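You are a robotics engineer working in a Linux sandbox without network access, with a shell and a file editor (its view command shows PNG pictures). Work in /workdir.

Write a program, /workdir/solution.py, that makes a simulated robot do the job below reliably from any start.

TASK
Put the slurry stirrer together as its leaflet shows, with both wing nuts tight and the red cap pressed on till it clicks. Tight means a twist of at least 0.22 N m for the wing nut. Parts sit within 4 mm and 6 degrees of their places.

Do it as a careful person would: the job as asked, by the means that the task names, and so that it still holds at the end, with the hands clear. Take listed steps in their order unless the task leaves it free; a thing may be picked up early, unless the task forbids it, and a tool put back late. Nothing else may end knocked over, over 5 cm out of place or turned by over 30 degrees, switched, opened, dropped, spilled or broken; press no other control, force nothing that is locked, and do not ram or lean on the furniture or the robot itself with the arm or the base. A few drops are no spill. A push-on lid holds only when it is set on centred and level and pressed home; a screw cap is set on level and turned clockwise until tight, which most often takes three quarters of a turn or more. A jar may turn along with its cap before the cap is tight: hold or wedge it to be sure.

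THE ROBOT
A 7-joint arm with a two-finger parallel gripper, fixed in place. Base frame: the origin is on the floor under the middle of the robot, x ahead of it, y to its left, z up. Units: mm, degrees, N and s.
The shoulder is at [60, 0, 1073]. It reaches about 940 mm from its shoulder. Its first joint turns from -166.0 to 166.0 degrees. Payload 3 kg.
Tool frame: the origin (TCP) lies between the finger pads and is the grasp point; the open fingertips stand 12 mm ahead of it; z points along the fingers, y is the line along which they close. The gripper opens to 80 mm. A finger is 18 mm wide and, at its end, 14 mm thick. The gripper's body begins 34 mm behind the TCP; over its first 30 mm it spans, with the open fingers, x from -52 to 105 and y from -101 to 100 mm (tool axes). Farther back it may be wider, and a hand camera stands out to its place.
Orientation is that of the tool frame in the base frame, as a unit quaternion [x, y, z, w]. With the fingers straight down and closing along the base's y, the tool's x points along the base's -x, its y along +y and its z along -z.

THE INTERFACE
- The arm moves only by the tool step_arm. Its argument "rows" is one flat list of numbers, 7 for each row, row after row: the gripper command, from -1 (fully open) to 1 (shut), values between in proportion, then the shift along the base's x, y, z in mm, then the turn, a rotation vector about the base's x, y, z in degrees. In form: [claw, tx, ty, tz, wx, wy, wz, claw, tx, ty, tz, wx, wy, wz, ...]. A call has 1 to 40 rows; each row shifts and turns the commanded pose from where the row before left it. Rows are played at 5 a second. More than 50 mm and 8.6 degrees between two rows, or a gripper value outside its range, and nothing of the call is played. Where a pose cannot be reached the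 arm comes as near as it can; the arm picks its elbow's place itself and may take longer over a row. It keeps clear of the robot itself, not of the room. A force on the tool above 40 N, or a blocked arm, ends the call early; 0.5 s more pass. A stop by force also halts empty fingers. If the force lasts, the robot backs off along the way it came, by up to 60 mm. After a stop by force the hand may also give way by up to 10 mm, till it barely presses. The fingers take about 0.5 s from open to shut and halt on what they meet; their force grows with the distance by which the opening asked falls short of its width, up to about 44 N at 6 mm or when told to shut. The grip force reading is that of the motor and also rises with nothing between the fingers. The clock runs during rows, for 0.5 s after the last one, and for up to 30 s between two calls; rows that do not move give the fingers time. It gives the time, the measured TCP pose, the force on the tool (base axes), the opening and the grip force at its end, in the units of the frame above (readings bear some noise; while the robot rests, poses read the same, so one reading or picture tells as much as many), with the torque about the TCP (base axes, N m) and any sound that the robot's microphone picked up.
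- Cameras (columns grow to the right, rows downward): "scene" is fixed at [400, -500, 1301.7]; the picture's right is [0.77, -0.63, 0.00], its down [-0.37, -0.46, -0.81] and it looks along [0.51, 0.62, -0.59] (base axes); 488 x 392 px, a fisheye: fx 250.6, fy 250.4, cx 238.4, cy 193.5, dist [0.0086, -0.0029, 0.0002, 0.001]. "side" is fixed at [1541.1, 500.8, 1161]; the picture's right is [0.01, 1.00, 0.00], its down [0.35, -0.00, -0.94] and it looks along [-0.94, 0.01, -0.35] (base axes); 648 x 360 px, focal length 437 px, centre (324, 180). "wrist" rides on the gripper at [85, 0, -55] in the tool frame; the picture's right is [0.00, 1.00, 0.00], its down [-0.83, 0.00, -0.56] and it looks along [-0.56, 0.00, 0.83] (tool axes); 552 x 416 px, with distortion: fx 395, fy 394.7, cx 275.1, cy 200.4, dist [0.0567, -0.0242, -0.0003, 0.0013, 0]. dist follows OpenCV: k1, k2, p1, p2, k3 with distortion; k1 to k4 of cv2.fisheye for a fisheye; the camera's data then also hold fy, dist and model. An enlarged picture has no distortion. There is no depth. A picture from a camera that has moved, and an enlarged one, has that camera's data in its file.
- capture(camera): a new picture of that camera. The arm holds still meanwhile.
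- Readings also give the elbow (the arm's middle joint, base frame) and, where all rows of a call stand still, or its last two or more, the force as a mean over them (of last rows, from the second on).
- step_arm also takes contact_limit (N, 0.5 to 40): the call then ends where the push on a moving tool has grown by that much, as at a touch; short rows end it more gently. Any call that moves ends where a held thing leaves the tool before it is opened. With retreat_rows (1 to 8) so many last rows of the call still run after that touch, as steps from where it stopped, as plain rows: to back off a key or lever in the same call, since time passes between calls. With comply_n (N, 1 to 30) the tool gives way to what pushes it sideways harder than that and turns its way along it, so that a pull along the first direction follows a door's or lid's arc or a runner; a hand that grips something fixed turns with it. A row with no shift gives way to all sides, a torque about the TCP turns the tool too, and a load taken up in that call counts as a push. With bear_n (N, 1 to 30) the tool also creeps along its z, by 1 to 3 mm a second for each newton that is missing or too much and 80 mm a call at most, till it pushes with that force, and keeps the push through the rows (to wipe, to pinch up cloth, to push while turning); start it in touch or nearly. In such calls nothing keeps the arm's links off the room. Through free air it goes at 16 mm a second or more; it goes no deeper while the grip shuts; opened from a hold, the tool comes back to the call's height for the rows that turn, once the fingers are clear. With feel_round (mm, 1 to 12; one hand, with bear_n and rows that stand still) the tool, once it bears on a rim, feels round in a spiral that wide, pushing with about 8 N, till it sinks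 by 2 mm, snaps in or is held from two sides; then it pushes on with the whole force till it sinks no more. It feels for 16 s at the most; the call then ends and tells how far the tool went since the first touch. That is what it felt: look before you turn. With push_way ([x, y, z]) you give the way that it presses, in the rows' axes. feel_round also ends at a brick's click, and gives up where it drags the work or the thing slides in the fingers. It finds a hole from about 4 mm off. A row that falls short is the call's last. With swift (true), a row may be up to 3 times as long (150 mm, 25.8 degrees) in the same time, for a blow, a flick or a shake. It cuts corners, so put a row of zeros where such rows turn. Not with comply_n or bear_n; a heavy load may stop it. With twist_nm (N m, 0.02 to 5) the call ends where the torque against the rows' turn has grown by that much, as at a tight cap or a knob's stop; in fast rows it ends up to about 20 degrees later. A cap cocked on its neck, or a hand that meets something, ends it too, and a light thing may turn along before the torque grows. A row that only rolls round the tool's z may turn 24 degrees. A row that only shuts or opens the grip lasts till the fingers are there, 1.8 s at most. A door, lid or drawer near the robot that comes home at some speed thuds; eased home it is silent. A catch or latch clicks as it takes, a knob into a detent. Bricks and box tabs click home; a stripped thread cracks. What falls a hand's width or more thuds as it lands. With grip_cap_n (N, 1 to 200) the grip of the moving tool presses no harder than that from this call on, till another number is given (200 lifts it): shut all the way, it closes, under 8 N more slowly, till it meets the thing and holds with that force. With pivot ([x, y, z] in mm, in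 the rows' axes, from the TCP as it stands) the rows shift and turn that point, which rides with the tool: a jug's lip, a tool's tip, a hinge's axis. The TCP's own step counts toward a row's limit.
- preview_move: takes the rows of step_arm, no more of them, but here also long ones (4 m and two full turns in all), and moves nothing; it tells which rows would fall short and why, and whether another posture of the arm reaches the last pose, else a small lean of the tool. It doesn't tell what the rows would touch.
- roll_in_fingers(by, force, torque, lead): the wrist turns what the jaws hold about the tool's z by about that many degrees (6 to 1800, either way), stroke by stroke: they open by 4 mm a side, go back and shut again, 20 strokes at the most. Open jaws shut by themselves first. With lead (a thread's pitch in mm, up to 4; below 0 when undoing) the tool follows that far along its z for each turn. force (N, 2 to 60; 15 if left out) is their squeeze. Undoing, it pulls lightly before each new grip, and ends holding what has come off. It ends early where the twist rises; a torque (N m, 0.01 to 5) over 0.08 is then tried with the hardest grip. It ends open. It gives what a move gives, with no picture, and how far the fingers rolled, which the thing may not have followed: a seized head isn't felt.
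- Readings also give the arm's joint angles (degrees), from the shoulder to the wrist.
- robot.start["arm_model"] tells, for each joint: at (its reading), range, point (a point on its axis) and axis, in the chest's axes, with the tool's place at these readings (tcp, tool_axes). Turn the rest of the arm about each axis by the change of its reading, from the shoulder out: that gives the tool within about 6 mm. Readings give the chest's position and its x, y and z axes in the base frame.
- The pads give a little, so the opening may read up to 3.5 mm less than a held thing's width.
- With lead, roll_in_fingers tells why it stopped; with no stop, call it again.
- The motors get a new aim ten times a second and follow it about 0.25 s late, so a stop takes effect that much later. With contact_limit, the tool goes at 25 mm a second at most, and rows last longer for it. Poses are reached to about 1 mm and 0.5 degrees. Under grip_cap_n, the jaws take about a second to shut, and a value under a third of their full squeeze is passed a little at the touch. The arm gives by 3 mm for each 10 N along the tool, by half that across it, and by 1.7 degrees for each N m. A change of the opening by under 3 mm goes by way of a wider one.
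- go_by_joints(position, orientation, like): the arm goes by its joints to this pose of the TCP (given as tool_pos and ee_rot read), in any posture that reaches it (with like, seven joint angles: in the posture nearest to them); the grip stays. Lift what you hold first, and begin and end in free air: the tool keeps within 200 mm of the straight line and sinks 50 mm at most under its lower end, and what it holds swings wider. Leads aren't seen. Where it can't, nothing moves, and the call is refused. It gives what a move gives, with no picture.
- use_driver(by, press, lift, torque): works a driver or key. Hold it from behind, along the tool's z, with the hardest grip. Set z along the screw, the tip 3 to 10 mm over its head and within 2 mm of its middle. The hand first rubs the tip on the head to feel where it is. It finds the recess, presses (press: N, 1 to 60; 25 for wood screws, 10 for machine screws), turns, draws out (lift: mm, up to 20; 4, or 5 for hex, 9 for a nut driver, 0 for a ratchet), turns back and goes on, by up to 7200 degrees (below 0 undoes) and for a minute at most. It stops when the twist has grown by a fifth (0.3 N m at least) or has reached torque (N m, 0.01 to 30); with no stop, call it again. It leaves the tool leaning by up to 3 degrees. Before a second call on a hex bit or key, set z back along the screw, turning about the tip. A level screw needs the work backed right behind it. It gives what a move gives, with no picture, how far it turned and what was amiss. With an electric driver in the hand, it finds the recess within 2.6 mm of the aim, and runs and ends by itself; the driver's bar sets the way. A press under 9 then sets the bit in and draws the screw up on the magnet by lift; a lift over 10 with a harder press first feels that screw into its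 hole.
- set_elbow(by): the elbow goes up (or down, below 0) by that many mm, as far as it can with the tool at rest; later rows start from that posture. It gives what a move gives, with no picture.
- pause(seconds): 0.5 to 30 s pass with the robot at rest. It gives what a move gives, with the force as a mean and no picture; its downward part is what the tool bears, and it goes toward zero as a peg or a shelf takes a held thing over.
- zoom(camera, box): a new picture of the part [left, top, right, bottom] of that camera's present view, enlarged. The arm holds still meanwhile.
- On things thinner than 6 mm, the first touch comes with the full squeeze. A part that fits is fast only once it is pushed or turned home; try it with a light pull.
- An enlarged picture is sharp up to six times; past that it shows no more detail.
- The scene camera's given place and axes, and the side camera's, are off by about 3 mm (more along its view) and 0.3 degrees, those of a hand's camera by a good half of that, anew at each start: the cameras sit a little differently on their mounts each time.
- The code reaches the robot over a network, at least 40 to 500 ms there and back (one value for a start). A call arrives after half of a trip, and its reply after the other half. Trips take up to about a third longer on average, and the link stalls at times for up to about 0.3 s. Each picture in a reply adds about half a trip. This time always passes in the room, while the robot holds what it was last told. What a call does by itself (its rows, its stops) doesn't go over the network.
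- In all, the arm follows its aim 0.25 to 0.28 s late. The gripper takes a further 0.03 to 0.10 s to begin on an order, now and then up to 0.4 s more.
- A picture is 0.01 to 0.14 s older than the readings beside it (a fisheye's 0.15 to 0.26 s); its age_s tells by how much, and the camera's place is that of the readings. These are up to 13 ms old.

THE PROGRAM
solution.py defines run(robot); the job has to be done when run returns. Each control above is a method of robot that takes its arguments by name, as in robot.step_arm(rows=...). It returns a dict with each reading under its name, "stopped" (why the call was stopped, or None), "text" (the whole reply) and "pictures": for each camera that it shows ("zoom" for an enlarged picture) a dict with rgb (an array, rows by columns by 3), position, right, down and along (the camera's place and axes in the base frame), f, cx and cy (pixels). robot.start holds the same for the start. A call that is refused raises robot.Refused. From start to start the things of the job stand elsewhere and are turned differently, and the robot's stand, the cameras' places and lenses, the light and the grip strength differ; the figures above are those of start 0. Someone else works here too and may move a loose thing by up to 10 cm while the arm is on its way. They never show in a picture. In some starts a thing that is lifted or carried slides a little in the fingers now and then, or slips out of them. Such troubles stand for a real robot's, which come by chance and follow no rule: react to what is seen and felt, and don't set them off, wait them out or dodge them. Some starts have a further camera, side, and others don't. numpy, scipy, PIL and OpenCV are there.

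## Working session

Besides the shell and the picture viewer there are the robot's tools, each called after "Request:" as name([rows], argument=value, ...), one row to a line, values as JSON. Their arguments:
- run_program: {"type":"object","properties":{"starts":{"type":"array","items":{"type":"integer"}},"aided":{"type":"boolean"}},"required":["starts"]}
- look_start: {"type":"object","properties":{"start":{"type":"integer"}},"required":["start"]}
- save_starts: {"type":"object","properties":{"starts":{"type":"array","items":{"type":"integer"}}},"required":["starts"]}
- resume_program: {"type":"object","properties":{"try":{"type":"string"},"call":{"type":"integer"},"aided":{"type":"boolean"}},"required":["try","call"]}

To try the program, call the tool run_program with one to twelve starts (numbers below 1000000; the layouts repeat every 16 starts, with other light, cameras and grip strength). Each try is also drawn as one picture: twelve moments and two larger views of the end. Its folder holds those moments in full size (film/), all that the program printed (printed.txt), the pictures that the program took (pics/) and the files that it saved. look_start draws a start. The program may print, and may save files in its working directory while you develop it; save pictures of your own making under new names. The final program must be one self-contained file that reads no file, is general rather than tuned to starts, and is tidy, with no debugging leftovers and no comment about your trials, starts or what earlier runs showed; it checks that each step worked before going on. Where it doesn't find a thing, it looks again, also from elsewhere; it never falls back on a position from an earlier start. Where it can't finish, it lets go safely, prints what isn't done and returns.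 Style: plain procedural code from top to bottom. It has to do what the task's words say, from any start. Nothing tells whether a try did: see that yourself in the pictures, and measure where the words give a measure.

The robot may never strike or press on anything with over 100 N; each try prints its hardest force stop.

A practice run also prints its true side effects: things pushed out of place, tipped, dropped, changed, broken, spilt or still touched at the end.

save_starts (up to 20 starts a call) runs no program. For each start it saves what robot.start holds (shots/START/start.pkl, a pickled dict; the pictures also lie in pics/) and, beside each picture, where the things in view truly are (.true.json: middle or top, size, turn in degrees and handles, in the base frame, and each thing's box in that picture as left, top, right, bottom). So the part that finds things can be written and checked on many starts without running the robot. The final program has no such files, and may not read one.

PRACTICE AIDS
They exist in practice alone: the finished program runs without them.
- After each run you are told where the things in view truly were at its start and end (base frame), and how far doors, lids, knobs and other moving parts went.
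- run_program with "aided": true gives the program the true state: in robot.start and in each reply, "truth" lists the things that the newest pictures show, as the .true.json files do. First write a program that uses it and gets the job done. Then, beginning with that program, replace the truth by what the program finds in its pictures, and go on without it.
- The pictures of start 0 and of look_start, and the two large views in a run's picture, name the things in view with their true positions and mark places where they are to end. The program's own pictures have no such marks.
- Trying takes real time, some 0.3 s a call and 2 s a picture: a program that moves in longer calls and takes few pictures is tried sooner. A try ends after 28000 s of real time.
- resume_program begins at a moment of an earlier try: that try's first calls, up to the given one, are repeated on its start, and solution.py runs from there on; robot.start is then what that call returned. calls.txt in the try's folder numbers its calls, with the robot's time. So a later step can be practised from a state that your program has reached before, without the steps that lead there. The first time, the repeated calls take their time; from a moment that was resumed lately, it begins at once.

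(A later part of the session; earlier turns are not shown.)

```bash
cd /workdir && cat dev/p1_geom.py dev/p2_kit.py dev/p3_fit.py
```

```text
"""Puts the slurry stirrer together: bowl, paddle, bar, two wing nuts, crank and cap.

Every part is found and measured by fitting its shape to the edges in the hand camera's pictures. It is taken with the
best hold that there is room for, stood upright first if need be, felt on to its seat, and looked at again there.
"""
import contextlib
import functools
import itertools

import cv2
import numpy as np
from scipy.spatial import ConvexHull, cKDTree
from scipy.spatial.transform import Rotation

STATE = {}
STILL, NEUTRAL = np.zeros(6), np.ones(3)
UP = np.array([0.0, 0.0, 1.0])
SHOULDER = np.array([60.0, 0.0, 1073.0])


class Trouble(Exception):
    """A step went wrong and has to be begun again."""


# ---------------------------------------------------------------- frames (4 x 4 matrices, mm and degrees)


def shift(x=0.0, y=0.0, z=0.0):
    frame = np.eye(4)
    frame[:3, 3] = x, y, z
    return frame


def turn(x=0.0, y=0.0, z=0.0):
    """The turn by a rotation vector."""
    frame = np.eye(4)
    frame[:3, :3] = cv2.Rodrigues(np.radians([x, y, z]))[0]
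    return frame


def nudge(six):
    return shift(*six[:3]) @ turn(*six[3:6])


def inv(frame):
    back = np.eye(4)
    back[:3, :3] = frame[:3, :3].T
    back[:3, 3] = -frame[:3, 3] @ frame[:3, :3]
    return back


def apply(frame, points):
    return np.asarray(points, float) @ frame[:3, :3].T + frame[:3, 3]


def unit(vectors):
    return vectors / (np.linalg.norm(vectors, axis=-1, keepdims=True) + 1e-12)


def rotvec(frame):
    return Rotation.from_matrix(frame[:3, :3]).as_rotvec(degrees=True)


def angle(a, b):
    return float(np.degrees(np.arccos(np.clip(unit(np.asarray(a, float)) @ unit(np.asarray(b, float)), -1, 1))))


def swing(a, b):
    """The shortest turn that takes direction a to direction b."""
    return turn(*unit(np.cross(a, b) + [1e-9, 0, 0]) * angle(a, b))


def bearing(vector):
    return float(np.degrees(np.arctan2(vector[1], vector[0])))


def wrap(degrees, period=360):
    return (degrees + period / 2) % period - period / 2


# ---------------------------------------------------------------- shapes: a solid is a stack of closed rings of points


def lathe(profile, x=0.0, sides=32):
    """A round solid about a vertical axis at x; the profile lists (radius, height), going up on the outside."""
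    a = np.arange(sides) * 2 * np.pi / sides
    return np.array([np.c_[x + r * np.cos(a), r * np.sin(a), np.full(sides, z)] for r, z in profile])


def prism(corners, low, high):
    """An upright prism over a convex outline, given counter-clockwise."""
    rim = np.array(corners, float)
    middle = np.tile(rim.mean(0), (len(rim), 1))
    return np.array([np.c_[ring, np.full(len(rim), z)] for ring, z in
                     ((middle, low), (rim, low), (rim, high), (middle, high))])


def block(x0, x1, y0, y1, z0, z1):
    return prism([(x0, y0), (x1, y0), (x1, y1), (x0, y1)], z0, z1)


def fin(corners, thickness, heading):
    """An upright plate whose outline is given as (radius, height)."""
    return apply(turn(z=heading) @ turn(x=90), prism(corners, -thickness / 2, thickness / 2))


def surface(solids, spacing):
    """Points all over the solids, no more than spacing apart."""
    def between_rows(a, b):
        return np.linspace(a, b, 2 + int(np.linalg.norm(b - a, axis=-1).max() / spacing))
    points = [between_rows(ring, np.roll(ring, -1, 0)).reshape(-1, 3)
              for rings in solids for low, high in zip(rings, rings[1:]) for ring in between_rows(low, high)]
    points = np.concatenate(points)
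    return points[np.sort(np.unique(np.round(points / (0.6 * spacing)), axis=0, return_index=True)[1])]


def build(solids, spacing=2):
    """A shape: the solids' surface points and faces, and their edges with the normals of the faces on either side."""
    faces, edges = [], []
    for rings in solids:
        after = np.roll(rings, -1, 1)
        normals = unit(np.cross(after[1:] - rings[:-1], rings[1:] - after[:-1]))
        faces.append(np.stack([rings[:-1], after[:-1], after[1:], rings[1:], normals], 2).reshape(-1, 5, 3))
        padded = np.concatenate([-normals[:1], normals, -normals[-1:]])
        edges.append(np.stack([rings, after, padded[:-1], padded[1:]], 2).reshape(-1, 4, 3))
        edges.append(np.stack([rings[:-1], rings[1:], np.roll(normals, 1, 1), normals], 2).reshape(-1, 4, 3))
    faces, edges = np.concatenate(faces), np.concatenate(edges)
    bend = (edges[:, 2] * edges[:, 3]).sum(1)
    real = (bend < 0.99999) & (np.linalg.norm(edges[:, 0] - edges[:, 1], axis=1) > 1e-6)
    return {'solids': solids, 'points': surface(solids, spacing), 'faces': faces, 'edges': edges[real],
            'crease': bend[real] < 0.9}


# ---------------------------------------------------------------- the kit; each part's origin is under its axis

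POST_X, PLATE_TOP, POST_TOP, STUD_TOP = 102.0, 10.1, 97.0, 120.0

STAND = build([block(-120, 120, -72, 72, 0, PLATE_TOP),
               lathe([(67.4, PLATE_TOP), (67.4, 16.7), (61, 16.7), (61, PLATE_TOP)], sides=48)]
              + [lathe([(9, PLATE_TOP), (9, POST_TOP), (3.9, POST_TOP), (3.9, 117), (3, STUD_TOP), (0, STUD_TOP)], x)
                 for x in (-POST_X, POST_X)])
BOWL = build([lathe([(0, 0), (56, 0), (77.3, 72.3), (74.7, 72.6), (53.5, 3.5), (0, 3.5)], sides=48),
              lathe([(3.8, 3.5), (3.8, 55), (1.6, 58), (0, 58)], sides=16)])
PADDLE = build([lathe([(0, 0), (9.5, 0), (9.5, 60), (6, 66), (6, 98.5), (0, 98.5)]),
                block(-3.8, 3.8, -3.8, 3.8, 98.5, 114.8), lathe([(3, 114.8), (3, 121), (1.8, 123), (0, 123)], sides=20)]
               + [fin([(8, 0), (45.8, 0), (52.8, 28.2), (40, 36), (8, 36)], 3.9, a) for a in (0, 90, 180, 270)])
BAR = build([block(-120, 120, -19, 19, 0, 14)]
            + [lathe([(r, 14), (r - 1, 13)], x, 24) for x, r in ((-POST_X, 5), (0, 7.6), (POST_X, 5))])
ACROSS = np.ptp(BAR['edges'][:, :2, 0], axis=1) < 100
BAR_MARKS = dict(BAR, edges=BAR['edges'][ACROSS], crease=BAR['crease'][ACROSS])
NUT = build([lathe([(4.4, 0), (9, 0), (9, 13), (4.4, 13), (4.4, 0)])]
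            + [fin([(7, 2.3), (16, 6), (21, 15.6), (21, 23), (17.2, 25.6), (11, 24.1), (7.4, 12)], 4.9, a)
               for a in (0, 180)])
CRANK = build([block(-10.9, 10.9, -10.9, 10.9, 0, 15.5), block(10.9, 64, -8, 8, 0, 5.6),
               lathe([(6.6, 5.6), (9.5, 33.3), (8.5, 42.6), (4.7, 46), (0, 46)], 55),
               apply(turn(z=45), lathe([(7, 15.5), (5.8, 14.5)], sides=4))])
HUB, KNOB = build(CRANK['solids'][:1]), build(CRANK['solids'][2:3])
CAP = build([lathe([(0, 9), (3.2, 9), (3.2, 0), (11, 0), (11, 15), (7, 18), (0, 18)])])

ANY = range(0, 360, 15)


def level(*headings):
    return [turn(z=heading)[:3, 0] for heading in headings]


# colour: hue and its leeway, least and most saturation; share: how much of the part has it, at the least
# thinnest: the narrowest patch of that colour that counts
# heights: how far over the board it may lie
# entry: the side of the stand, counted from its front, from which it is brought in
# rests: which of the part's directions may point up as it lies about, and after how many degrees it looks the same
# holds: the middle of the contact, how far ahead of the TCP that is, the lines along which the jaws may close,
#        the width there, how far the jaws may be askew, and what speaks against this hold
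# seat: the part it goes on, the tip that guides it (in that part's frame), how far its base ends below that tip,
#       and its headings there
KIT = {
    'stand': dict(model=STAND, colour=(150, 30, 0.3, 1), share=0.2, thinnest=8, rests=[(UP, 180)]),
    'bowl': dict(model=BOWL, colour=(241, 18, 0.45, 1), share=0.5, thinnest=9, entry=0,
                 rests=[(UP, 1), ((0.35, 0, 1), 360), ((0.8, 0, 1), 360), ((1, 0, 0.29), 360)],
                 holds=[((0, 0, 52), 0, level(*ANY[:12]), 7.6, 0, 0)],
                 seat=('stand', (0, 0, 16.7), 4.9, ANY)),
    'paddle': dict(model=PADDLE, colour=(328, 22, 0.4, 1), share=0.25, thinnest=2, entry=0,
                   rests=[(UP, 90), ((0.5, 0.5, 1), 360), ((1, 1, 0.5), 360), ((1, 1, -0.52), 360)],
                   holds=[((0, 0, 91), 3, level(*ANY[:12]), 12, 0, 0), ((0, 0, 50), 0, level(*ANY[:12]), 19, 0, 20)],
                   seat=('bowl', (0, 0, 58), 54.5, (0, 90, 180, 270))),
    'bar': dict(model=BAR, colour=(23, 11, 0.3, 0.68), share=0.45, thinnest=9, heights=(0, 90),
                rests=[(UP, 180), ((0, 0.35, 1), 360), ((0.4, 0, 1), 360), ((0, 1, 0), 180)],
                holds=[((x, 0, 7), 7, level(90), 38, 10, abs(x) / 4) for x in (0, -35, 35, -70, 70, -90, 90)]
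                + [((x, 0, 7), 7, [UP], 14, 10, 40) for x in (-60, 60)],
                seat=('stand', (0, 0, 138.5), 41.5, (0, 180))),
    'first nut': dict(model=NUT, colour=(44, 22, 0.5, 1), share=0.15, thinnest=2, entry=-90,
                      rests=[(UP, 180), ((0.3, 1, 0), 360), ((-0.3, 1, 0), 360), ((0, 0.9, -0.5), 360), (-UP, 180)],
                      holds=[((0, 0, 19), 2, level(0), 42, 20, 0), ((0, 0, 13), 2, level(0), 42, 20, 12),
                             ((0, 0, 19), 2, level(-15, 15), 42, 0, 20), ((0, 0, 11.5), 2, [UP], 23, 0, 40),
                             ((0, 0, 6.5), 17, [UP], 13, 0, 40)]
                      + [((x, 0, 19), 7, level(90), 5, 20, 35) for x in (-17, 17)]
                      + [((0, 0, 8), 7, level(90 + a), 18, 20, 8 + abs(a) / 2) for a in range(-45, 46, 15)],
                      seat=('stand', (-POST_X, 0, STUD_TOP), 2, ANY)),
    'crank': dict(model=CRANK, colour=(0, 180, 0, 0.22), share=0.3, thinnest=5,
                  rests=[(up, 360) for up in (UP, (-0.1, 1, 0), (-0.1, -1, 0), (0.45, 0, -0.9), (-1, 0, 0), (1, 0, 0))],
                  holds=[((0, 0, 8), 6, level(90), 21.8, 10, 0), ((0, 0, 12), 8, level(0), 21.8, 0, 15),
                         ((55, 0, 33), 3, level(*ANY[:12]), 19, 0, 40)],
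                  seat=('paddle', (0, 0, 123), 24.5, (0,))),
    'cap': dict(model=CAP, colour=(0, 8, 0.42, 1), share=0.4, thinnest=5, rests=[(UP, 1), (-UP, 1), ((0, 1, 0), 360)],
                holds=[((0, 0, 9), 7, level(*ANY[:12]), 22, 10, 0)],
                seat=('paddle', (0, 0, 123), 7.5, ANY)),
}
KIT['second nut'] = dict(KIT['first nut'], entry=90, seat=('stand', (POST_X, 0, STUD_TOP), 2, ANY))
ORDER = ('bowl', 'paddle', 'bar', 'first nut', 'second nut', 'crank', 'cap')


# ---------------------------------------------------------------- fitting shapes to the edges in pictures


def make_view(picture, tool, width):
    """A picture made ready for fitting; tool is the pose of the hand that took it, and width its opening."""
    rgb = cv2.GaussianBlur(picture['rgb'].astype(np.float32), (0, 0), 0.9)
    tone = np.log(rgb + 0.25 * rgb.mean() + 3)
    slopes = [cv2.Sobel(tone, cv2.CV_32F, *order, scale=0.125) for order in ((1, 0), (0, 1))]
    return {'rgb': rgb, 'slopes': slopes, 'tool': tool, 'jaws': width, 'f': picture['f'],
            'centre': np.array([picture['cx'], picture['cy']]) - 0.5, 'size': np.array(rgb.shape[1::-1])}


def camera_of(view):
    return view['tool'] @ STATE['mount']


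def pixels(view, points):
    """Where points given in the camera's frame show in the picture."""
    return view['centre'] + view['f'] * points[..., :2] / np.maximum(points[..., 2:], 5.0)


def sample(image, places):
    places = places.astype(np.float32)
    return cv2.remap(image, places[..., 0], places[..., 1], cv2.INTER_LINEAR, borderMode=cv2.BORDER_REPLICATE)


def hidden(points, eye, model):
    """Which of the points a shape hides from the eye (all in the shape's frame)."""
    corners, normals = model['faces'][:, :4] - eye, model['faces'][:, 4]
    depth = (corners[:, 0] * normals).sum(1)
    corners, normals, depth = corners[depth < 0], normals[depth < 0], depth[depth < 0]
    rays = points - eye
    behind = rays @ normals.T < depth - 0.15
    for k in range(4):
        behind &= rays @ np.cross(corners[:, k], corners[:, (k + 1) % 4]).T <= 1e-6
    return behind.any(1)


def visible_edges(model, pose, view, spacing, screens=()):
    """Points along the edges that the view shows of a shape, and the edges' normals in the picture.

    pose is the shape's frame as the camera has it; screens are (shape, pose) that may stand in the way.
    """
    eye = inv(pose)[:3, 3]
    edges = model['edges']
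    facing = np.einsum('nij,nj->ni', edges[:, 2:], eye - edges[:, 0]) > 0
    edges = edges[(facing[:, 0] != facing[:, 1]) | (model['crease'] & facing[:, 0])]
    ends = pixels(view, apply(pose, edges[:, :2]))
    course = ends[:, 1] - ends[:, 0]
    length = np.minimum(np.linalg.norm(course, axis=1), 3000) + 1e-9
    total = np.cumsum(length)
    marks = np.arange(spacing / 2, total[-1], spacing)
    which = np.searchsorted(total, marks)
    share = ((total[which] - marks) / length[which])[:, None]
    points = edges[which, 0] * share + edges[which, 1] * (1 - share)
    normals = unit(course[which])[:, ::-1] * [1, -1]
    seen = apply(pose, points)
    places = pixels(view, seen)
    keep = (seen[:, 2] > 20) & (places > 4).all(1) & (places < view['size'] - 5).all(1)
    for shape, frame in [(model, pose), *screens]:
        back = inv(frame)
        keep[keep] = ~hidden(apply(back, seen[keep]), back[:3, 3], shape)
    return points[keep], normals[keep]


def edge_strength(view, places, normals):
    """From 0 to 1: how clear an edge with the given normal the picture has at each place."""
    dx, dy = (sample(slope, places) for slope in view['slopes'])
    nx, ny = normals[:, 0, None, None], normals[:, 1, None, None]
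    across, along = np.linalg.norm(dx * nx + dy * ny, axis=-1), np.linalg.norm(dy * nx - dx * ny, axis=-1)
    excess = np.maximum(across - 1.5 * along, 0)
    return excess / (excess + 0.035)


def nearest_edges(view, places, normals, reach):
    """For each place, the offset along its normal to the likeliest edge in the picture, and that edge's strength."""
    steps = np.arange(-np.ceil(reach) - 1, np.ceil(reach) + 2)
    strength = edge_strength(view, places[:, None] + steps[None, :, None] * normals[:, None], normals)
    before, here, after = strength[:, :-2], strength[:, 1:-1], strength[:, 2:]
    merit = np.where((here >= before) & (here > after), here, 0) * np.exp(-(steps[1:-1] / reach) ** 2)
    best = (np.arange(len(places)), merit.argmax(1))
    fine = 0.5 * (after[best] - before[best]) / np.maximum(2 * here[best] - before[best] - after[best], 1e-6)
    return steps[1:-1][best[1]] + np.clip(fine, -0.5, 0.5), np.where(merit[best] > 0, here[best], 0)


def fit(model, views, placed, spread, reaches, screens, values=None):
    """Adjusts parameters so that a shape's edges fall on those in the views.

    placed(parameters, view) gives the shape's frame as that view's camera has it, and spread tells how far each
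    parameter may be from zero. Gives the parameters and the share of the shape's edges that were found.
    """
    spread, score = np.array(spread, float), 0.0
    values = np.zeros(len(spread)) if values is None else values
    for reach in reaches:
        slopes, misses, weights = [], [], []
        for view in views:
            pose = placed(values, view)
            points, normals = visible_edges(model, pose, view, 5, screens(view))
            if len(points) < 5:
                continue
            places = pixels(view, apply(pose, points))
            miss, weight = nearest_edges(view, places, normals, reach)
            moved = [pixels(view, apply(placed(values + step, view), points)) for step in 1e-3 * np.eye(len(spread))]
            slopes.append(((np.array(moved) - places) * normals).sum(-1).T * 1e3)
            misses.append(miss)
            weights.append(weight)
        if not slopes:
            return values, 0.0
        slopes, misses, weights = np.concatenate(slopes), np.concatenate(misses), np.concatenate(weights)
        change = np.zeros(len(spread))
        for tolerance in (0.6 * reach, 0.35 * reach, 0.25 * reach):
            trust = 0.2 * weights ** 2 / (1 + ((misses - slopes @ change) / tolerance) ** 2) / max(tolerance, 0.7) ** 2
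            change = np.linalg.solve((slopes.T * trust) @ slopes + np.diag(spread ** -2),
                                     slopes.T @ (trust * misses) - values * spread ** -2)
        values = values + change
        score = float(np.mean(weights * np.exp(-((misses - slopes @ change) / 1.5) ** 2)))
    return values, score


def screens_of(view, but=()):
    """The shapes that may hide things in a view, with their frames as its camera has them."""
    poses = dict(STATE['poses'])
    if STATE['held']:
        poses[STATE['held']] = view['tool'] @ STATE['grip']
    shapes = [(KIT[name]['model'], pose) for name, pose in poses.items() if name not in but]
    shapes.append((fingers(round(view['jaws'])), view['tool']))
    return [(shape, inv(camera_of(view)) @ pose) for shape, pose in shapes]


def refine(model, pose, views, spread, but, axes=np.eye(4), first_reach=20):
    """Fits a shape near a pose, shifting and turning it along the given axes; gives the pose and the fit's score."""
    middle = axes.copy()
    middle[:3, 3] = apply(pose, model['points'].mean(0))
    local = inv(middle) @ pose
    reaches = [reach for reach in (40, 28, 20, 14, 10, 7, 5, 4, 3, 2) if reach <= first_reach]
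    values, score = fit(model, views, lambda six, view: inv(camera_of(view)) @ middle @ nudge(six) @ local,
                        spread, reaches, lambda view: screens_of(view, but))
    return middle @ nudge(values) @ local, score
```

```bash
cd /workdir && cat dev/p4_arm.py
```

```text
# ---------------------------------------------------------------- the hand's shape, and the room it needs

DOWN, EMPTY, UPPER_ARM, FOREARM = turn(y=180), 1.5, 327, 393
MOUNT = shift(85, 0, -55) @ turn(y=-34.2) @ turn(z=90)
PALM = np.concatenate([surface([block(-20, 20, -101, 101, -60, -34), block(-26, 26, -101, 101, -100, -60),
                                block(-53, -22, -17, 17, -86, -47),
                                fin([(26, -102), (90, -88), (110, -71), (96, -50), (72, -65), (26, -88)], 28, 0)], 5),
                       surface([lathe([(0, -270), (55, -270), (55, -100), (0, -100)], sides=24)], 12)])
KNUCKLE = surface([lathe([(0, -65), (45, -48), (65, 0), (45, 48), (0, 65)], sides=16)], 15)
CELL, CELLS, MARGINS = 2.0, 1200, (2, 5, 9, 15, 25, 45)


@functools.cache
def fingers(width):
    solids = [block(-9, 9, 0, 14, -6, 12), fin([(7, -6), (12, -34), (27, -34), (27, -22), (16, -6)], 22, 90)]
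    solids = [apply(shift(y=width / 2), solid) for solid in solids]
    return build(solids + [apply(turn(z=180), solid) for solid in solids], 4)


def knuckle(tool):
    """Where the arm's sixth joint is for a pose of the hand."""
    axis = tool[:3, 2]
    wrist = tool[:3, 3] - 207 * axis
    reach = wrist - SHOULDER
    return wrist - 88 * unit(reach - axis * (reach @ axis))


def body(tool):
    return np.concatenate([apply(tool, PALM), KNUCKLE + knuckle(tool)])


def cells(points):
    return tuple(np.clip(points[:, :2] / CELL + CELLS / 2, 0, CELLS - 1).astype(int).T)


def middles(indices):
    """The points on the board's level in the middle of the given cells."""
    return np.insert((np.add(indices, 0.5) - CELLS / 2) * CELL, 2, STATE['floor'], axis=-1)


def relief(points, margins=MARGINS):
    """Height maps over the given points, grown by each of the margins."""
    heights = np.zeros((CELLS, CELLS), np.float32)
    np.maximum.at(heights, cells(points), points[:, 2])
    discs = [cv2.getStructuringElement(cv2.MORPH_ELLIPSE, (2 * round(m / CELL) + 1,) * 2) for m in margins]
    return {margin: cv2.dilate(heights, disc) + margin for margin, disc in zip(margins, discs)}


def clearance(points, maps):
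    """The widest margin by which all the points stay over a relief; 0 if they touch it."""
    where = cells(points)
    return max((margin for margin, heights in maps.items() if (points[:, 2] > heights[where]).all()), default=0)


def obstacles(without=None, offset=0):
    """The relief of all that stands on the table."""
    known = [apply(pose, KIT[name]['model']['points']) for name, pose in STATE['poses'].items() if name != without]
    return relief(np.concatenate([STATE['clutter'] + offset, *known]))


def roll(tool):
    """How far the last joint is from the middle of its range."""
    return attitude(tool)[2] - bearing(tool[:3, 3] - SHOULDER) - 45


def attitude(tool):
    """The hand's lean (about x and y) and its heading, counted so that the last joint needn't pass its stop."""
    lean = unit(np.array([tool[1, 2], -tool[0, 2], 0])) * angle(-UP, tool[:3, 2])
    middle = bearing(tool[:3, 3] - SHOULDER) + 45 + STATE['overrun']
    return np.array([lean[0], lean[1], middle + wrap(bearing(-(turn(*-lean) @ tool)[:3, 0]) - middle)])


def strain(tool):
    """From 0 for an easy pose to 1 and more at the ends of the arm's reach and of its wrist's bend and roll."""
    reach = knuckle(tool) - SHOULDER
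    stretch, outward = np.linalg.norm(reach), unit(reach * [1, 1, 0])
    corner = np.arccos(np.clip((stretch ** 2 + FOREARM ** 2 - UPPER_ARM ** 2) / (2 * stretch * FOREARM), -1, 1))
    bend = np.degrees(np.arcsin(reach[2] / stretch) - corner - np.arctan2(tool[2, 2], tool[:3, 2] @ outward))
    return max(0, (stretch - 660) / 58, (300 - stretch) / 70, (20 - bend) / 28, (abs(roll(tool)) - 110) / 72) ** 2


# ---------------------------------------------------------------- moving and looking


def note(reply):
    """Keeps a reply's readings. The hand's pose is corrected by what the camera's pose last told of it."""
    reading = shift(*reply['tool_pos'])
    reading[:3, :3] = Rotation.from_quat(reply['ee_rot']).as_matrix()
    tool = turn(*STATE['bias'][3:]) @ reading
    tool[:3, 3] = reading[:3, 3] + STATE['bias'][:3]
    STATE.update(reply=reply, tool=tool, overrun=0, heard=STATE['heard'] + reply['text'].partition('heard')[2])
    if abs(roll(tool)) > 160:
        STATE['overrun'] = 25 * np.sign(-45 - reply['joint angles'][6])
    return reply


def difference(goal, pose):
    return np.r_[goal[:3, 3] - pose[:3, 3], rotvec(goal @ inv(pose))]


def play(steps, **limits):
    """Plays steps (shift and turn) with the present grip; gives the last reply."""
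    for first in range(0, len(steps), 40):
        rows = [float(number) for step in steps[first:first + 40] for number in (STATE['claw'], *step)]
        reply = note(STATE['robot'].step_arm(rows=rows, **limits))
        if reply['stopped'] or 'heard' in reply['text']: print('   >', reply['stopped'], '|', reply['text'].partition('heard')[2][:60].split('\n')[0], reply['ft_force'], reply['grip_width'])  # DEV
        if STATE['held'] and reply['grip_width'] < EMPTY:
            STATE['held'] = None
            raise Trouble('it slipped out of the fingers')
        if reply['stopped']:
            break
    return STATE['reply']


def between(start, goal, stride=45, sweep=8):
    """Poses from start to goal, at most stride mm and sweep degrees apart."""
    first, change = attitude(start), attitude(goal) - attitude(start)
    way = goal[:3, 3] - start[:3, 3]
    count = 1 + int(max(np.linalg.norm(way) / stride, (np.linalg.norm(change[:2]) + abs(change[2])) / sweep))
    return [shift(*(start[:3, 3] + way * s)) @ turn(*(first + change * s)[:2]) @ turn(z=first[2] + change[2] * s) @ DOWN
            for s in np.linspace(0, 1, count + 1)]


def steps_through(poses, stride=45, sweep=8):
    path = [pose for start, goal in zip(poses, poses[1:]) for pose in between(start, goal, stride, sweep)[1:]]
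    return [difference(after, before) for before, after in zip(poses[:1] + path, path)]


def move(*goals):
    """Goes through free air by way of the given poses."""
    if play(steps_through([STATE['tool'], *goals]) + [STILL])['stopped']:
        raise Trouble('a move was cut short: ' + STATE['reply']['stopped'])


def settle(goal, within=0.4):
    """Comes to a pose as exactly as the arm can."""
    for _ in range(4):
        if np.abs(difference(goal, STATE['tool'])).max() < within:
            break
        move(goal)


def feel_to(goal, limit=5):
    """Goes straight to a pose, or until something is touched; gives how far over that pose the hand then is."""
    play(steps_through([STATE['tool'], goal], stride=4), contact_limit=limit)
    return STATE['tool'][2, 3] - goal[2, 3]


def unwind():
    """Brings the shoulder joint back in line with the hand, high over the table, if it has drifted round."""
    joints, azimuth = STATE['reply']['joint angles'], bearing(apply(STATE['tool'], -207 * UP) - SHOULDER)
    if abs(joints[0] - azimuth) > 55:
        move(shift(z=max(0, STATE['floor'] + 340 - STATE['tool'][2, 3])) @ STATE['tool'])
        with contextlib.suppress(STATE['robot'].Refused):
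            note(STATE['robot'].go_by_joints(position=STATE['reply']['tool_pos'], orientation=STATE['reply']['ee_rot'],
                                             like=[azimuth, 10, 0, joints[3], 0, joints[5], -45 - roll(STATE['tool'])]))
        print('unwound', joints, STATE['reply']['joint angles'])  # DEV


def crossing(route, maps):
    """The hand's pose and those of a route, raised to the lowest level at which the hand and its load pass clear."""
    route, load = [STATE['tool'], *route], [fingers(round(STATE['reply']['grip_width']))['points']]
    if STATE['held']:
        load.append(apply(STATE['grip'], KIT[STATE['held']]['model']['points'][::3]))
    for height in max(route[0][2, 3], route[-1][2, 3]) + np.arange(0, 400, 15):
        raised = [shift(z=height - pose[2, 3]) @ pose for pose in route]
        swept = ((points, need) for ends in zip(raised, raised[1:]) for pose in between(*ends, stride=15)
                 for points, need in ((body(pose), 15), (apply(pose, np.concatenate(load)), 9)))
        if all(points[:, 2].min() > STATE['floor'] + 35 and clearance(points, maps) >= need for points, need in swept):
            break
    return raised


def lower_to(goal, limit, slack):
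    """Feels its way down to a pose, with a second and firmer try if it is stopped more than slack short of it."""
    if all(feel_to(goal, force) > slack for force in (limit, limit + 5)):
        raise Trouble('the hand met something on its way down')


def travel(goal):
    """Goes up, across and down to a pose, no higher than what stands in the way calls for."""
    unwind()
    raised = crossing([goal], obstacles())
    if goal[2, 3] > STATE['floor'] + 250 or raised[-1][2, 3] < goal[2, 3] + 1:
        move(*raised, goal)
    else:
        move(*raised)
        lower_to(goal, 7, 5)


def in_reach(*goals):
    """Whether the arm can go down to each of the poses in turn."""
    route = [STATE['tool']] + [shift(z=rise) @ goal for goal in goals for rise in (120, 0, 120)]
    rows = [float(number) for step in steps_through(route[:-1], 150, 30) for number in (STATE['claw'], *step)]
    with contextlib.suppress(STATE['robot'].Refused):
        text = STATE['robot'].preview_move(rows=rows)['text']
        if 'short' in text: print('   preview', [attitude(goal).round() for goal in goals], len(rows) // 7, text[:150])  # DEV
        return 'short' not in text
    print('   preview refused')  # DEV
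    return False


def jaws(width=None, squeeze=200):
    """Opens the jaws to a width, or shuts them with no more than the given force."""
    STATE['claw'] = 1.0 if width is None else 1 - min(width, 80) / 40
    return play([STILL], grip_cap_n=squeeze)['grip_width']


def look(points=None, margin=10):
    """A view from the hand's camera, enlarged round the given points if there are any."""
    lens = STATE['robot'].start['pictures']['wrist']
    size = np.array(lens['rgb'].shape[1::-1])
    low, high = np.zeros(2), size
    if points is not None:
        seen = apply(inv(STATE['tool'] @ STATE['mount']), points)
        places = np.clip(seen[:, :2] / np.maximum(seen[:, 2:], 10) * lens['f'] + [lens['cx'], lens['cy']], 0, size)
        span = np.ptp(places, axis=0) + 2 * margin * lens['f'] / max(seen[:, 2].mean(), 30)
        half = size / 2 * np.clip((span / size).max(), 1 / 6, 1)
        middle = np.clip((places.min(0) + places.max(0)) / 2, half, size - half)
        low, high = middle - half, middle + half
    picture = STATE['robot'].zoom(camera='wrist', box=[round(edge) for edge in (*low, *high)])['pictures']['zoom']
    camera = shift(*picture['position'])
    camera[:3, :3] = Rotation.from_matrix(np.c_[picture['right'], picture['down'], picture['along']]).as_matrix()
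    STATE['bias'] += difference(camera @ inv(MOUNT), STATE['tool'])
    width = note(STATE['reply'])['grip_width']
    return make_view(picture, STATE['tool'], width)


def screened(target, camera, maps):
    """Whether something in the relief stands between the camera and a target."""
    ray = camera[:3, 3] - target
    return clearance(target + np.arange(30, np.linalg.norm(ray), 3)[:, None] * unit(ray), maps) < 5


def go_and_face(target, distance, sight=-UP, lowest=0, other=None):
    """Takes the camera to where it faces the target from that distance, as nearly along sight as reach and room allow.

    The hand stays over lowest, and the line of sight differs clearly from other. Tells whether there is such a pose.
    """
    maps, now, options = obstacles(), attitude(STATE['tool']), []
    for heading in range(0, 360, 15):
        for pitch in (50, 34, 22, 10, 0, -12, -22):
            tool = turn(z=heading) @ DOWN @ turn(y=pitch)
            camera = tool @ MOUNT
            tool = shift(*(target - camera[:3, 2] * distance - camera[:3, 3])) @ tool
            cost = angle(camera[:3, 2], sight) + 50 * strain(tool) + 0.05 * abs(attitude(tool)[2] - now[2])
            if strain(tool) < 0.8 and abs(roll(tool)) < 150 and (other is None or angle(camera[:3, 2], other) > 20):
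                options.append((cost + 0.2 * abs(pitch) + 25 * screened(target, tool @ MOUNT, maps), tool))
    for _, tool in sorted(options, key=lambda option: option[0]):
        points = np.concatenate([body(tool), apply(tool, fingers(80)['points'])])
        if points[:, 2].min() > lowest and clearance(points, maps) >= 25:
            travel(tool)
            if STATE['claw'] > -1 and not STATE['held']:
                jaws(80)
            return True
    return False
```

```bash
cd /workdir && cat dev/p5_find.py
```

```text
# ---------------------------------------------------------------- finding things

TABLE_GUESS, HEADROOM = 750, 290
ASKEW = [(apply(turn(z=137.5 * k) @ turn(x=np.degrees(np.arccos(k / 20 - 0.975))), UP), 360) for k in range(40)]
PLYWOOD, BOARD, WORKTOP = np.array([1.16, 1.06, 0.78]), (42, 10, 0.15, 0.55), (28, 32, 0.2, 1)


def covered(view, shapes):
    """Where the shapes show in a view."""
    mask = np.zeros(view['rgb'].shape[:2], np.uint8)
    for shape, frame in shapes:
        for face in pixels(view, apply(frame, shape['faces'][:, :4])):
            cv2.fillConvexPoly(mask, face.astype(np.int32), 1)
    return cv2.dilate(mask, np.ones((7, 7))) > 0


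def coloured(view, middle, leeway, least, most):
    """Where a view has a hue near the given one, and a saturation from least to most."""
    hue, saturation, value = cv2.split(cv2.cvtColor(np.float32(view['rgb'] * STATE['gains'] / 255), cv2.COLOR_RGB2HSV))
    bright = value > (0.1 if least else 0.25)
    return (abs(wrap(hue - middle)) <= leeway) & (saturation >= least) & (saturation <= most) & bright


def on_level(view, places, height):
    """The points at a height that show at the given places of a view."""
    camera = camera_of(view)
    rays = np.insert((places - view['centre']) / view['f'], 2, 1, axis=-1) @ camera[:3, :3].T
    return camera[:3, 3] + rays * (height - camera[2, 3]) / np.minimum(rays[..., 2:], -0.05)


def radius_of(model):
    return np.linalg.norm(np.ptp(model['points'], axis=0)) / 2


def likely_spots(name, views):
    """The spots of the table where the views show a patch of a part's colour and size, the likeliest first."""
    found = []
    for view in views:
        scale = view['f'] / (camera_of(view)[2, 3] - STATE['floor'])
        size, thinnest = radius_of(KIT[name]['model']) * scale, max(round(KIT[name]['thinnest'] * scale), 1)
        mask = np.uint8(coloured(view, *KIT[name]['colour']) & ~covered(view, screens_of(view)))
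        mask = cv2.morphologyEx(mask, cv2.MORPH_OPEN, np.ones((thinnest, thinnest)))
        _, labels, boxes, _ = cv2.connectedComponentsWithStats(mask)
        alone = mask * (boxes[:, 2:4].max(1) < 3.5 * size)[labels]
        merit = np.max([cv2.GaussianBlur(patches, (0, 0), 0.4 * size) - 1.5 * cv2.GaussianBlur(patches, (0, 0), size)
                        for patches in np.float32([0.4 * mask, alone])], axis=0)
        merit *= cv2.GaussianBlur(np.float32(coloured(view, *WORKTOP)), (0, 0), 1.2 * size) ** 2
        for row, column in np.argwhere((merit > 0.002) & (merit == cv2.dilate(merit, np.ones((int(size),) * 2)))):
            found.append((merit[row, column], on_level(view, np.array([column, row]), STATE['floor'] + 10)))
    if 'stand' in STATE['poses']:
        found = [(merit / (1 + (np.linalg.norm(spot - STATE['poses']['stand'][:3, 3]) / 450) ** 6), spot)
                 for merit, spot in found]
    spots = []
    for _, spot in sorted(found, key=lambda item: -item[0]):
        if all(np.linalg.norm(spot - other) > 0.8 * radius_of(KIT[name]['model']) for other in spots):
            spots.append(spot)
    return spots


def laid(model, up):
    """The pose in which a shape rests on the level z = 0, its middle over the origin, with up pointing upward."""
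    points = apply(swing(up, UP), model['points'])
    return shift(*-(points.min(0) + points.max(0))[:2] / 2, -points[:, 2].min()) @ swing(up, UP)


def slide_to_match(name, model, starts, view):
    """Slides each pose over the picture to where its edges and colour fit best; gives the poses, the best first."""
    camera, grid = camera_of(view), np.dstack(np.meshgrid(*(np.arange(count) for count in view['size'])))
    maps = [edge_strength(view, grid, turn(z=heading)[None, :2, 0]) for heading in np.arange(0, 180, 22.5)]
    maps = [cv2.dilate(strength, np.ones((7, 7))) for strength in maps] + [coloured(view, *KIT[name]['colour'])]
    maps = np.pad([cv2.blur(np.float32(layer), (7, 7))[::4, ::4] for layer in maps], ((0, 0), (35, 35), (35, 35)))
    windows = np.lib.stride_tricks.sliding_window_view(maps, (71, 71), (1, 2))
    inside, found = model['points'][::len(model['points']) // 100 + 1], []
    for pose in starts:
        points, normals = visible_edges(model, inv(camera) @ pose, view, 10)
        if len(points) > 10:
            places = np.clip(pixels(view, apply(inv(camera) @ pose, np.r_[points, inside])), 0, view['size'] - 3)
            columns, rows = (places / 4 + 0.5).astype(int).T
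            bins = np.round(np.degrees(np.arctan2(normals[:, 1], normals[:, 0])) / 22.5).astype(int) % 8
            scores = windows[np.r_[bins, [8] * len(inside)], rows, columns]
            scores = scores[:len(points)].mean(0) + 0.3 * scores[len(points):].mean(0)
            slide = 4 * (np.array(np.unravel_index(scores.argmax(), scores.shape))[::-1] - 35)
            middle = apply(inv(camera) @ pose, points.mean(0))
            found.append((scores.max(), shift(*camera[:3, :2] @ slide * middle[2] / view['f']) @ pose))
    return [pose for _, pose in sorted(found, key=lambda item: -item[0])]


def looks_right(name, pose, view):
    """Whether a view shows a part's colours at a pose.

    The cap has a dark hole in its base alone. The grey crank has a dark knob, and lies on something coloured.
    """
    frame, match = inv(camera_of(view)) @ pose, coloured(view, *KIT[name]['colour'])
    shown, hub, knob = (covered(view, [(shape, frame)]) for shape in (KIT[name]['model'], HUB, KNOB))
    if not shown.any() or match[shown].mean() < KIT[name]['share']:
        return False
    if name == 'cap' and abs(pose[2, 2]) > 0.7:
        rings = lathe([(radius, 18 if pose[2, 2] > 0 else 0) for radius in (2, 6)])
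        inner, outer = sample(view['rgb'], pixels(view, apply(frame, rings))).sum(2)
        return (np.percentile(inner, 25) < 0.7 * np.median(outer)) == (pose[2, 2] < 0)
    if name == 'crank':
        around = (cv2.dilate(np.uint8(shown), np.ones((41, 41))) > 0) & ~shown
        return (hub.any() and knob.any() and coloured(view, 0, 180, 0.2, 1)[around].mean() > 0.6
                and np.median(view['rgb'][knob]) < 0.62 * np.percentile(view['rgb'][hub], 80))
    return True


def first_guesses(name, model, spot, rests, view):
    """The poses of a part, resting in one of some ways near a spot, that one view makes likely; the best first."""
    tries = []
    for (up, period), height in itertools.product(rests, KIT[name].get('heights', [0])):
        headings = range(0, period, 6 if radius_of(model) < 100 else 3)
        place, rest = shift(*spot[:2], STATE['floor'] + height - 3), laid(model, up)
        starts = [place @ turn(z=heading) @ rest for heading in headings]
        tries += [refine(model, pose, [view], (8, 8, 40 if name == 'stand' else 5, 10, 10, 10), [name])
                  for pose in slide_to_match(name, model, starts, view)[:3]]
    return [pose for pose, score in sorted(tries, key=lambda item: -item[1])
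            if score > 0.25 and looks_right(name, pose, view)][:4]


def best_fit(name, model, poses, views):
    """The pose that fits several views best, searched from the given ones by raising and tipping; and its score."""
    best, merit, spread = None, -1, (8, 8, 40 if name == 'stand' else 10, 10, 10, 10)
    for _ in range(4):
        tries = [refine(model, pose, views, spread, [name]) for pose in poses]
        pose, score = max(tries, key=lambda item: item[1] + 0.02 * item[0][2, 2])
        if score < merit + 0.02:
            break
        best, merit = pose, score
        poses = [shift(*unit((camera_of(views[0]) - pose)[:3, 3]) * rise) @ pose for rise in (-10, -5, 5, 10)]
        poses += [pose @ turn(*way * 7) for way in level(0, 90, 180, 270)]
    return best, merit


def examine(name, model, spot, rests):
    """Looks at a spot from two sides; gives the score and the pose of the best fit of a part there."""
    lowest = STATE['floor'] + HEADROOM
    if not go_and_face(spot, 410, lowest=lowest):
        return 0, None
    views = [look([spot], 1.3 * radius_of(model) + 20)]
    poses = first_guesses(name, model, spot, rests, views[0])
    if not poses:
        return 0, None
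    points = apply(poses[0], model['points'])
    if go_and_face(points.mean(0), 420, lowest=lowest, other=camera_of(views[0])[:3, 2]):
        views.append(look(points, 15))
    pose, score = best_fit(name, model, poses, views)
    print(name, 'score', score, 'colour', looks_right(name, pose, views[0]), 'tilt', round(angle(pose[:3, 2], UP)))  # DEV
    return score * looks_right(name, pose, views[0]), pose


def find(name, spots, least=0.36):
    """Looks for a part at one spot after another, until it is beyond doubt; tells whether it was found.

    A small part that isn't seen in one of its usual rests is then looked for lying any way up.
    """
    solids, tries = KIT[name]['model']['solids'], [(spot, KIT[name]['rests']) for spot in spots[:8]]
    tries += [(spot, ASKEW) for spot in spots[:2] if radius_of(KIT[name]['model']) < 100]
    if name == 'stand':
        solids = solids + [apply(seat, solid) for part, seat in STATE['seats'].items()
                           for solid in KIT[part]['model']['solids']]
    model, best = build(solids), (least, None)
    for spot, rests in tries:
        best = max(best, examine(name, model, spot, rests), key=lambda item: item[0])
        print('find', name, spot, len(rests), best[0])  # DEV
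        if best[0] > 0.45:
            break
    if best[1] is not None:
        STATE['poses'][name] = best[1]
    return best[1] is not None


def edge_points(views):
    """Points over the table on whatever shows an edge or a pattern in three views, the known parts aside."""
    first, size = camera_of(views[0]), tuple(views[0]['size'])
    lens = np.c_[np.diag([views[0]['f']] * 2 + [1])[:, :2], [*views[0]['centre'], 1]]
    patterns = []
    for view in views:
        pattern = np.dstack([layer for rgb in view['slopes'] for layer in (rgb.mean(2), rgb[..., 0] - rgb[..., 2])])
        pattern[covered(view, screens_of(view))] = 0
        patterns.append(pattern / (np.linalg.norm(pattern, axis=2, keepdims=True) + 0.03))
    bulk = cv2.blur(np.abs(patterns[0]).sum(2), (7, 7)) + 1e-6
    nearness, costs = np.linspace(1 / 900, 1 / 180, 130), []
    for near in nearness:
        misfit = 0
        for view, pattern in zip(views[1:], patterns[1:]):
            offset = inv(camera_of(view)) @ first
            mapping = lens @ (offset[:3, :3] + np.outer(offset[:3, 3], UP * near)) @ np.linalg.inv(lens)
            moved = cv2.warpPerspective(pattern, mapping, size, flags=cv2.INTER_LINEAR | cv2.WARP_INVERSE_MAP)
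            misfit = misfit + cv2.absdiff(moved, patterns[0])
        costs.append(cv2.blur(cv2.transform(misfit, np.ones((1, 4))), (7, 7)) / (2 * bulk))
    costs = np.array(costs)
    best = np.clip(costs.argmin(0), 1, len(nearness) - 2)
    before, here, after = (np.take_along_axis(costs, best[None] + k, 0)[0] for k in (-1, 0, 1))
    rival = np.where(abs(np.arange(len(nearness))[:, None, None] - best) > 4, costs, 9).min(0)
    fine = best + np.clip(0.5 * (before - after) / np.maximum(before + after - 2 * here, 1e-6), -0.5, 0.5)
    rows, columns = np.nonzero((here < 0.7) & (here < 0.8 * rival) & (bulk > 0.3))
    depth = 1 / np.interp(fine[rows, columns], np.arange(len(nearness)), nearness)
    points = apply(first, np.c_[columns, rows, np.ones(len(rows))] @ np.linalg.inv(lens).T * depth[:, None])
    contrast = np.linalg.norm(np.dstack(views[0]['slopes']), axis=2)
    sharp = (contrast > 0.7 * cv2.dilate(contrast, np.ones((7, 7))))[rows, columns]
    high = points[:, 2] > STATE['floor'] + 18
    gaps = cKDTree(points[high]).query(points[high & sharp], [25, 700], distance_upper_bound=40)[0]
    return points[high & sharp][(gaps < [6, 40]).all(1)]


def map_board(views):
    """Maps how far each cell of the table lies inside the plywood board's outline, taken a little wide."""
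    grid = middles(np.dstack(np.mgrid[:CELLS, :CELLS]))
    votes = np.zeros((CELLS, CELLS), np.float32)
    for view in views:
        vote = np.float32(np.where(coloured(view, *BOARD), 1, -1) * ~covered(view, screens_of(view)))
        votes += cv2.remap(vote, np.float32(pixels(view, apply(inv(camera_of(view)), grid))), None, cv2.INTER_NEAREST)
    plywood = cv2.morphologyEx(np.uint8(votes > 0), cv2.MORPH_OPEN, np.ones((7, 7)))
    patches = cv2.findContours(plywood, cv2.RETR_EXTERNAL, cv2.CHAIN_APPROX_SIMPLE)[0]
    if patches:
        middle, size, heading = cv2.minAreaRect(max(patches, key=cv2.contourArea))
        outline = cv2.boxPoints((middle, np.add(size, 4), heading)).round().astype(np.int32)
        STATE['board'] = CELL * cv2.distanceTransform(cv2.fillConvexPoly(0 * plywood, outline, 1), cv2.DIST_L2, 5)


def overview(target, sight=-UP):
    """Gives three wide views round a target, taken a hand's width apart."""
    if not go_and_face(target, 520, sight, STATE['floor'] + HEADROOM):
        return []
    station, views = STATE['tool'], [look()]
    for way in camera_of(views[0])[:3, :2].T:
        move(shift(*way * 55 * np.sign(way @ (SHOULDER - station[:3, 3]))) @ station)
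        views.append(look())
    return views


def find_stand():
    """Finds the stand in the present view, or else by looking round the robot; the parts on it go with it."""
    before = STATE['poses'].get('stand')
    for name in ['stand', *STATE['seats']]:
        STATE['poses'].pop(name, None)
    start = bearing(STATE['tool'][:3, 3] - SHOULDER)
    if not find('stand', likely_spots('stand', [look()])):
        for change in (0, -35, 35, -70, 70, -105, 105):
            target = apply(turn(z=np.clip(start + change, -140, 140)), [650, 0, STATE['floor']])
            go_and_face(target, 560, lowest=STATE['floor'] + HEADROOM)
            if find('stand', likely_spots('stand', [look()])):
                break
        else:
            raise Trouble('the stand is nowhere to be seen')
    found = STATE['poses']['stand']
    away = found[:3, 3] - SHOULDER if before is None else before[:3, 1]
    put_stand(shift(*found[:3, 3]) @ turn(z=bearing(found[:3, 0] * np.sign(found[:3, 1] @ away))))


def put_stand(pose):
    STATE['floor'] = pose[2, 3]
    STATE['poses'].update({name: pose @ seat for name, seat in STATE['seats'].items()}, stand=pose)


def calibrate():
    """Measures how the camera sits on the hand, and its colour cast, from views of the stand from all sides."""
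    stand, views = STATE['poses']['stand'], []
    for heading, slant, distance in ((-80, 30, 300), (0, 52, 260), (80, 30, 300), (170, 20, 280), (30, 0, 230)):
        sight = apply(turn(z=bearing(stand[:3, 3] - SHOULDER) + heading) @ turn(y=-slant), -UP)
        if go_and_face(apply(stand, 50 * UP), distance, sight):
            views += [look(apply(stand, STAND['points']))]
            views += [look(apply(stand, [[x, 0, 90], [x, 0, STUD_TOP]]), 15) for x in (-POST_X, POST_X)]

    def placed(values, view):
        return inv(view['tool'] @ MOUNT @ nudge(values[6:])) @ stand @ nudge(values)

    values = None
    for chosen in (views[::3], views[::3], views, views):
        values, score = fit(STAND, chosen, placed, (5, 5, 5, 0.01, 0.01, 3, 3, 3, 4, 0.3, 0.3, 0.3),
                            (25, 18, 12, 8, 5, 4, 3, 2), lambda view: screens_of(view, ['stand']), values)
    print('calibrated', values, score)  # DEV
    if score < 0.3:
        raise Trouble('the stand was not where it had been seen')
    STATE['mount'] = MOUNT @ nudge(values[6:])
    put_stand(stand @ nudge(values))


def balance(view):
    """Takes the colour cast from the plywood round the stand."""
    rim = apply(STATE['poses']['stand'], [[x, y, 0] for x in range(-120, 121, 8) for y in (-100, -90, 85)])
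    colour = np.median(sample(view['rgb'], pixels(view, apply(inv(camera_of(view)), rim))[None])[0], axis=0)
    STATE['gains'] = np.clip(PLYWOOD * colour.mean() / (colour + 1), 0.8, 1.25)


def survey(names):
    """Finds the named parts, looking from elsewhere for any that are missed, and maps what else stands about."""
    stand, triples = STATE['poses']['stand'], []
    for name in names:
        STATE['poses'].pop(name, None)
    for slant, places in (((0, 0, -1), ((-120, -80), (-390, -80), (130, -80), (380, -80))),
                          ((0, 0.5, -1), ((250, 60), (0, -220), (-250, 60))),
                          ((0, -0.3, -1), ((-330, -180), (0, 180), (380, -180)))):
        fresh = [overview(apply(stand, [x, y, 0]), stand[:3, :3] @ slant) for x, y in places]
        triples += [views for views in fresh if views]
        if triples and STATE['gains'] is NEUTRAL:
            balance(triples[0][0])
        names = [name for name in names if not find(name, likely_spots(name, sum(fresh, [])))]
        if not names:
            break
    for name in names:
        find(name, apply(stand, [[x, y, PLATE_TOP] for x in (-100, 100) for y in (-50, 50)]), 0.45)
    map_board(sum(triples, []))
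    STATE['clutter'] = np.concatenate([np.zeros((0, 3)), *map(edge_points, triples)])
```

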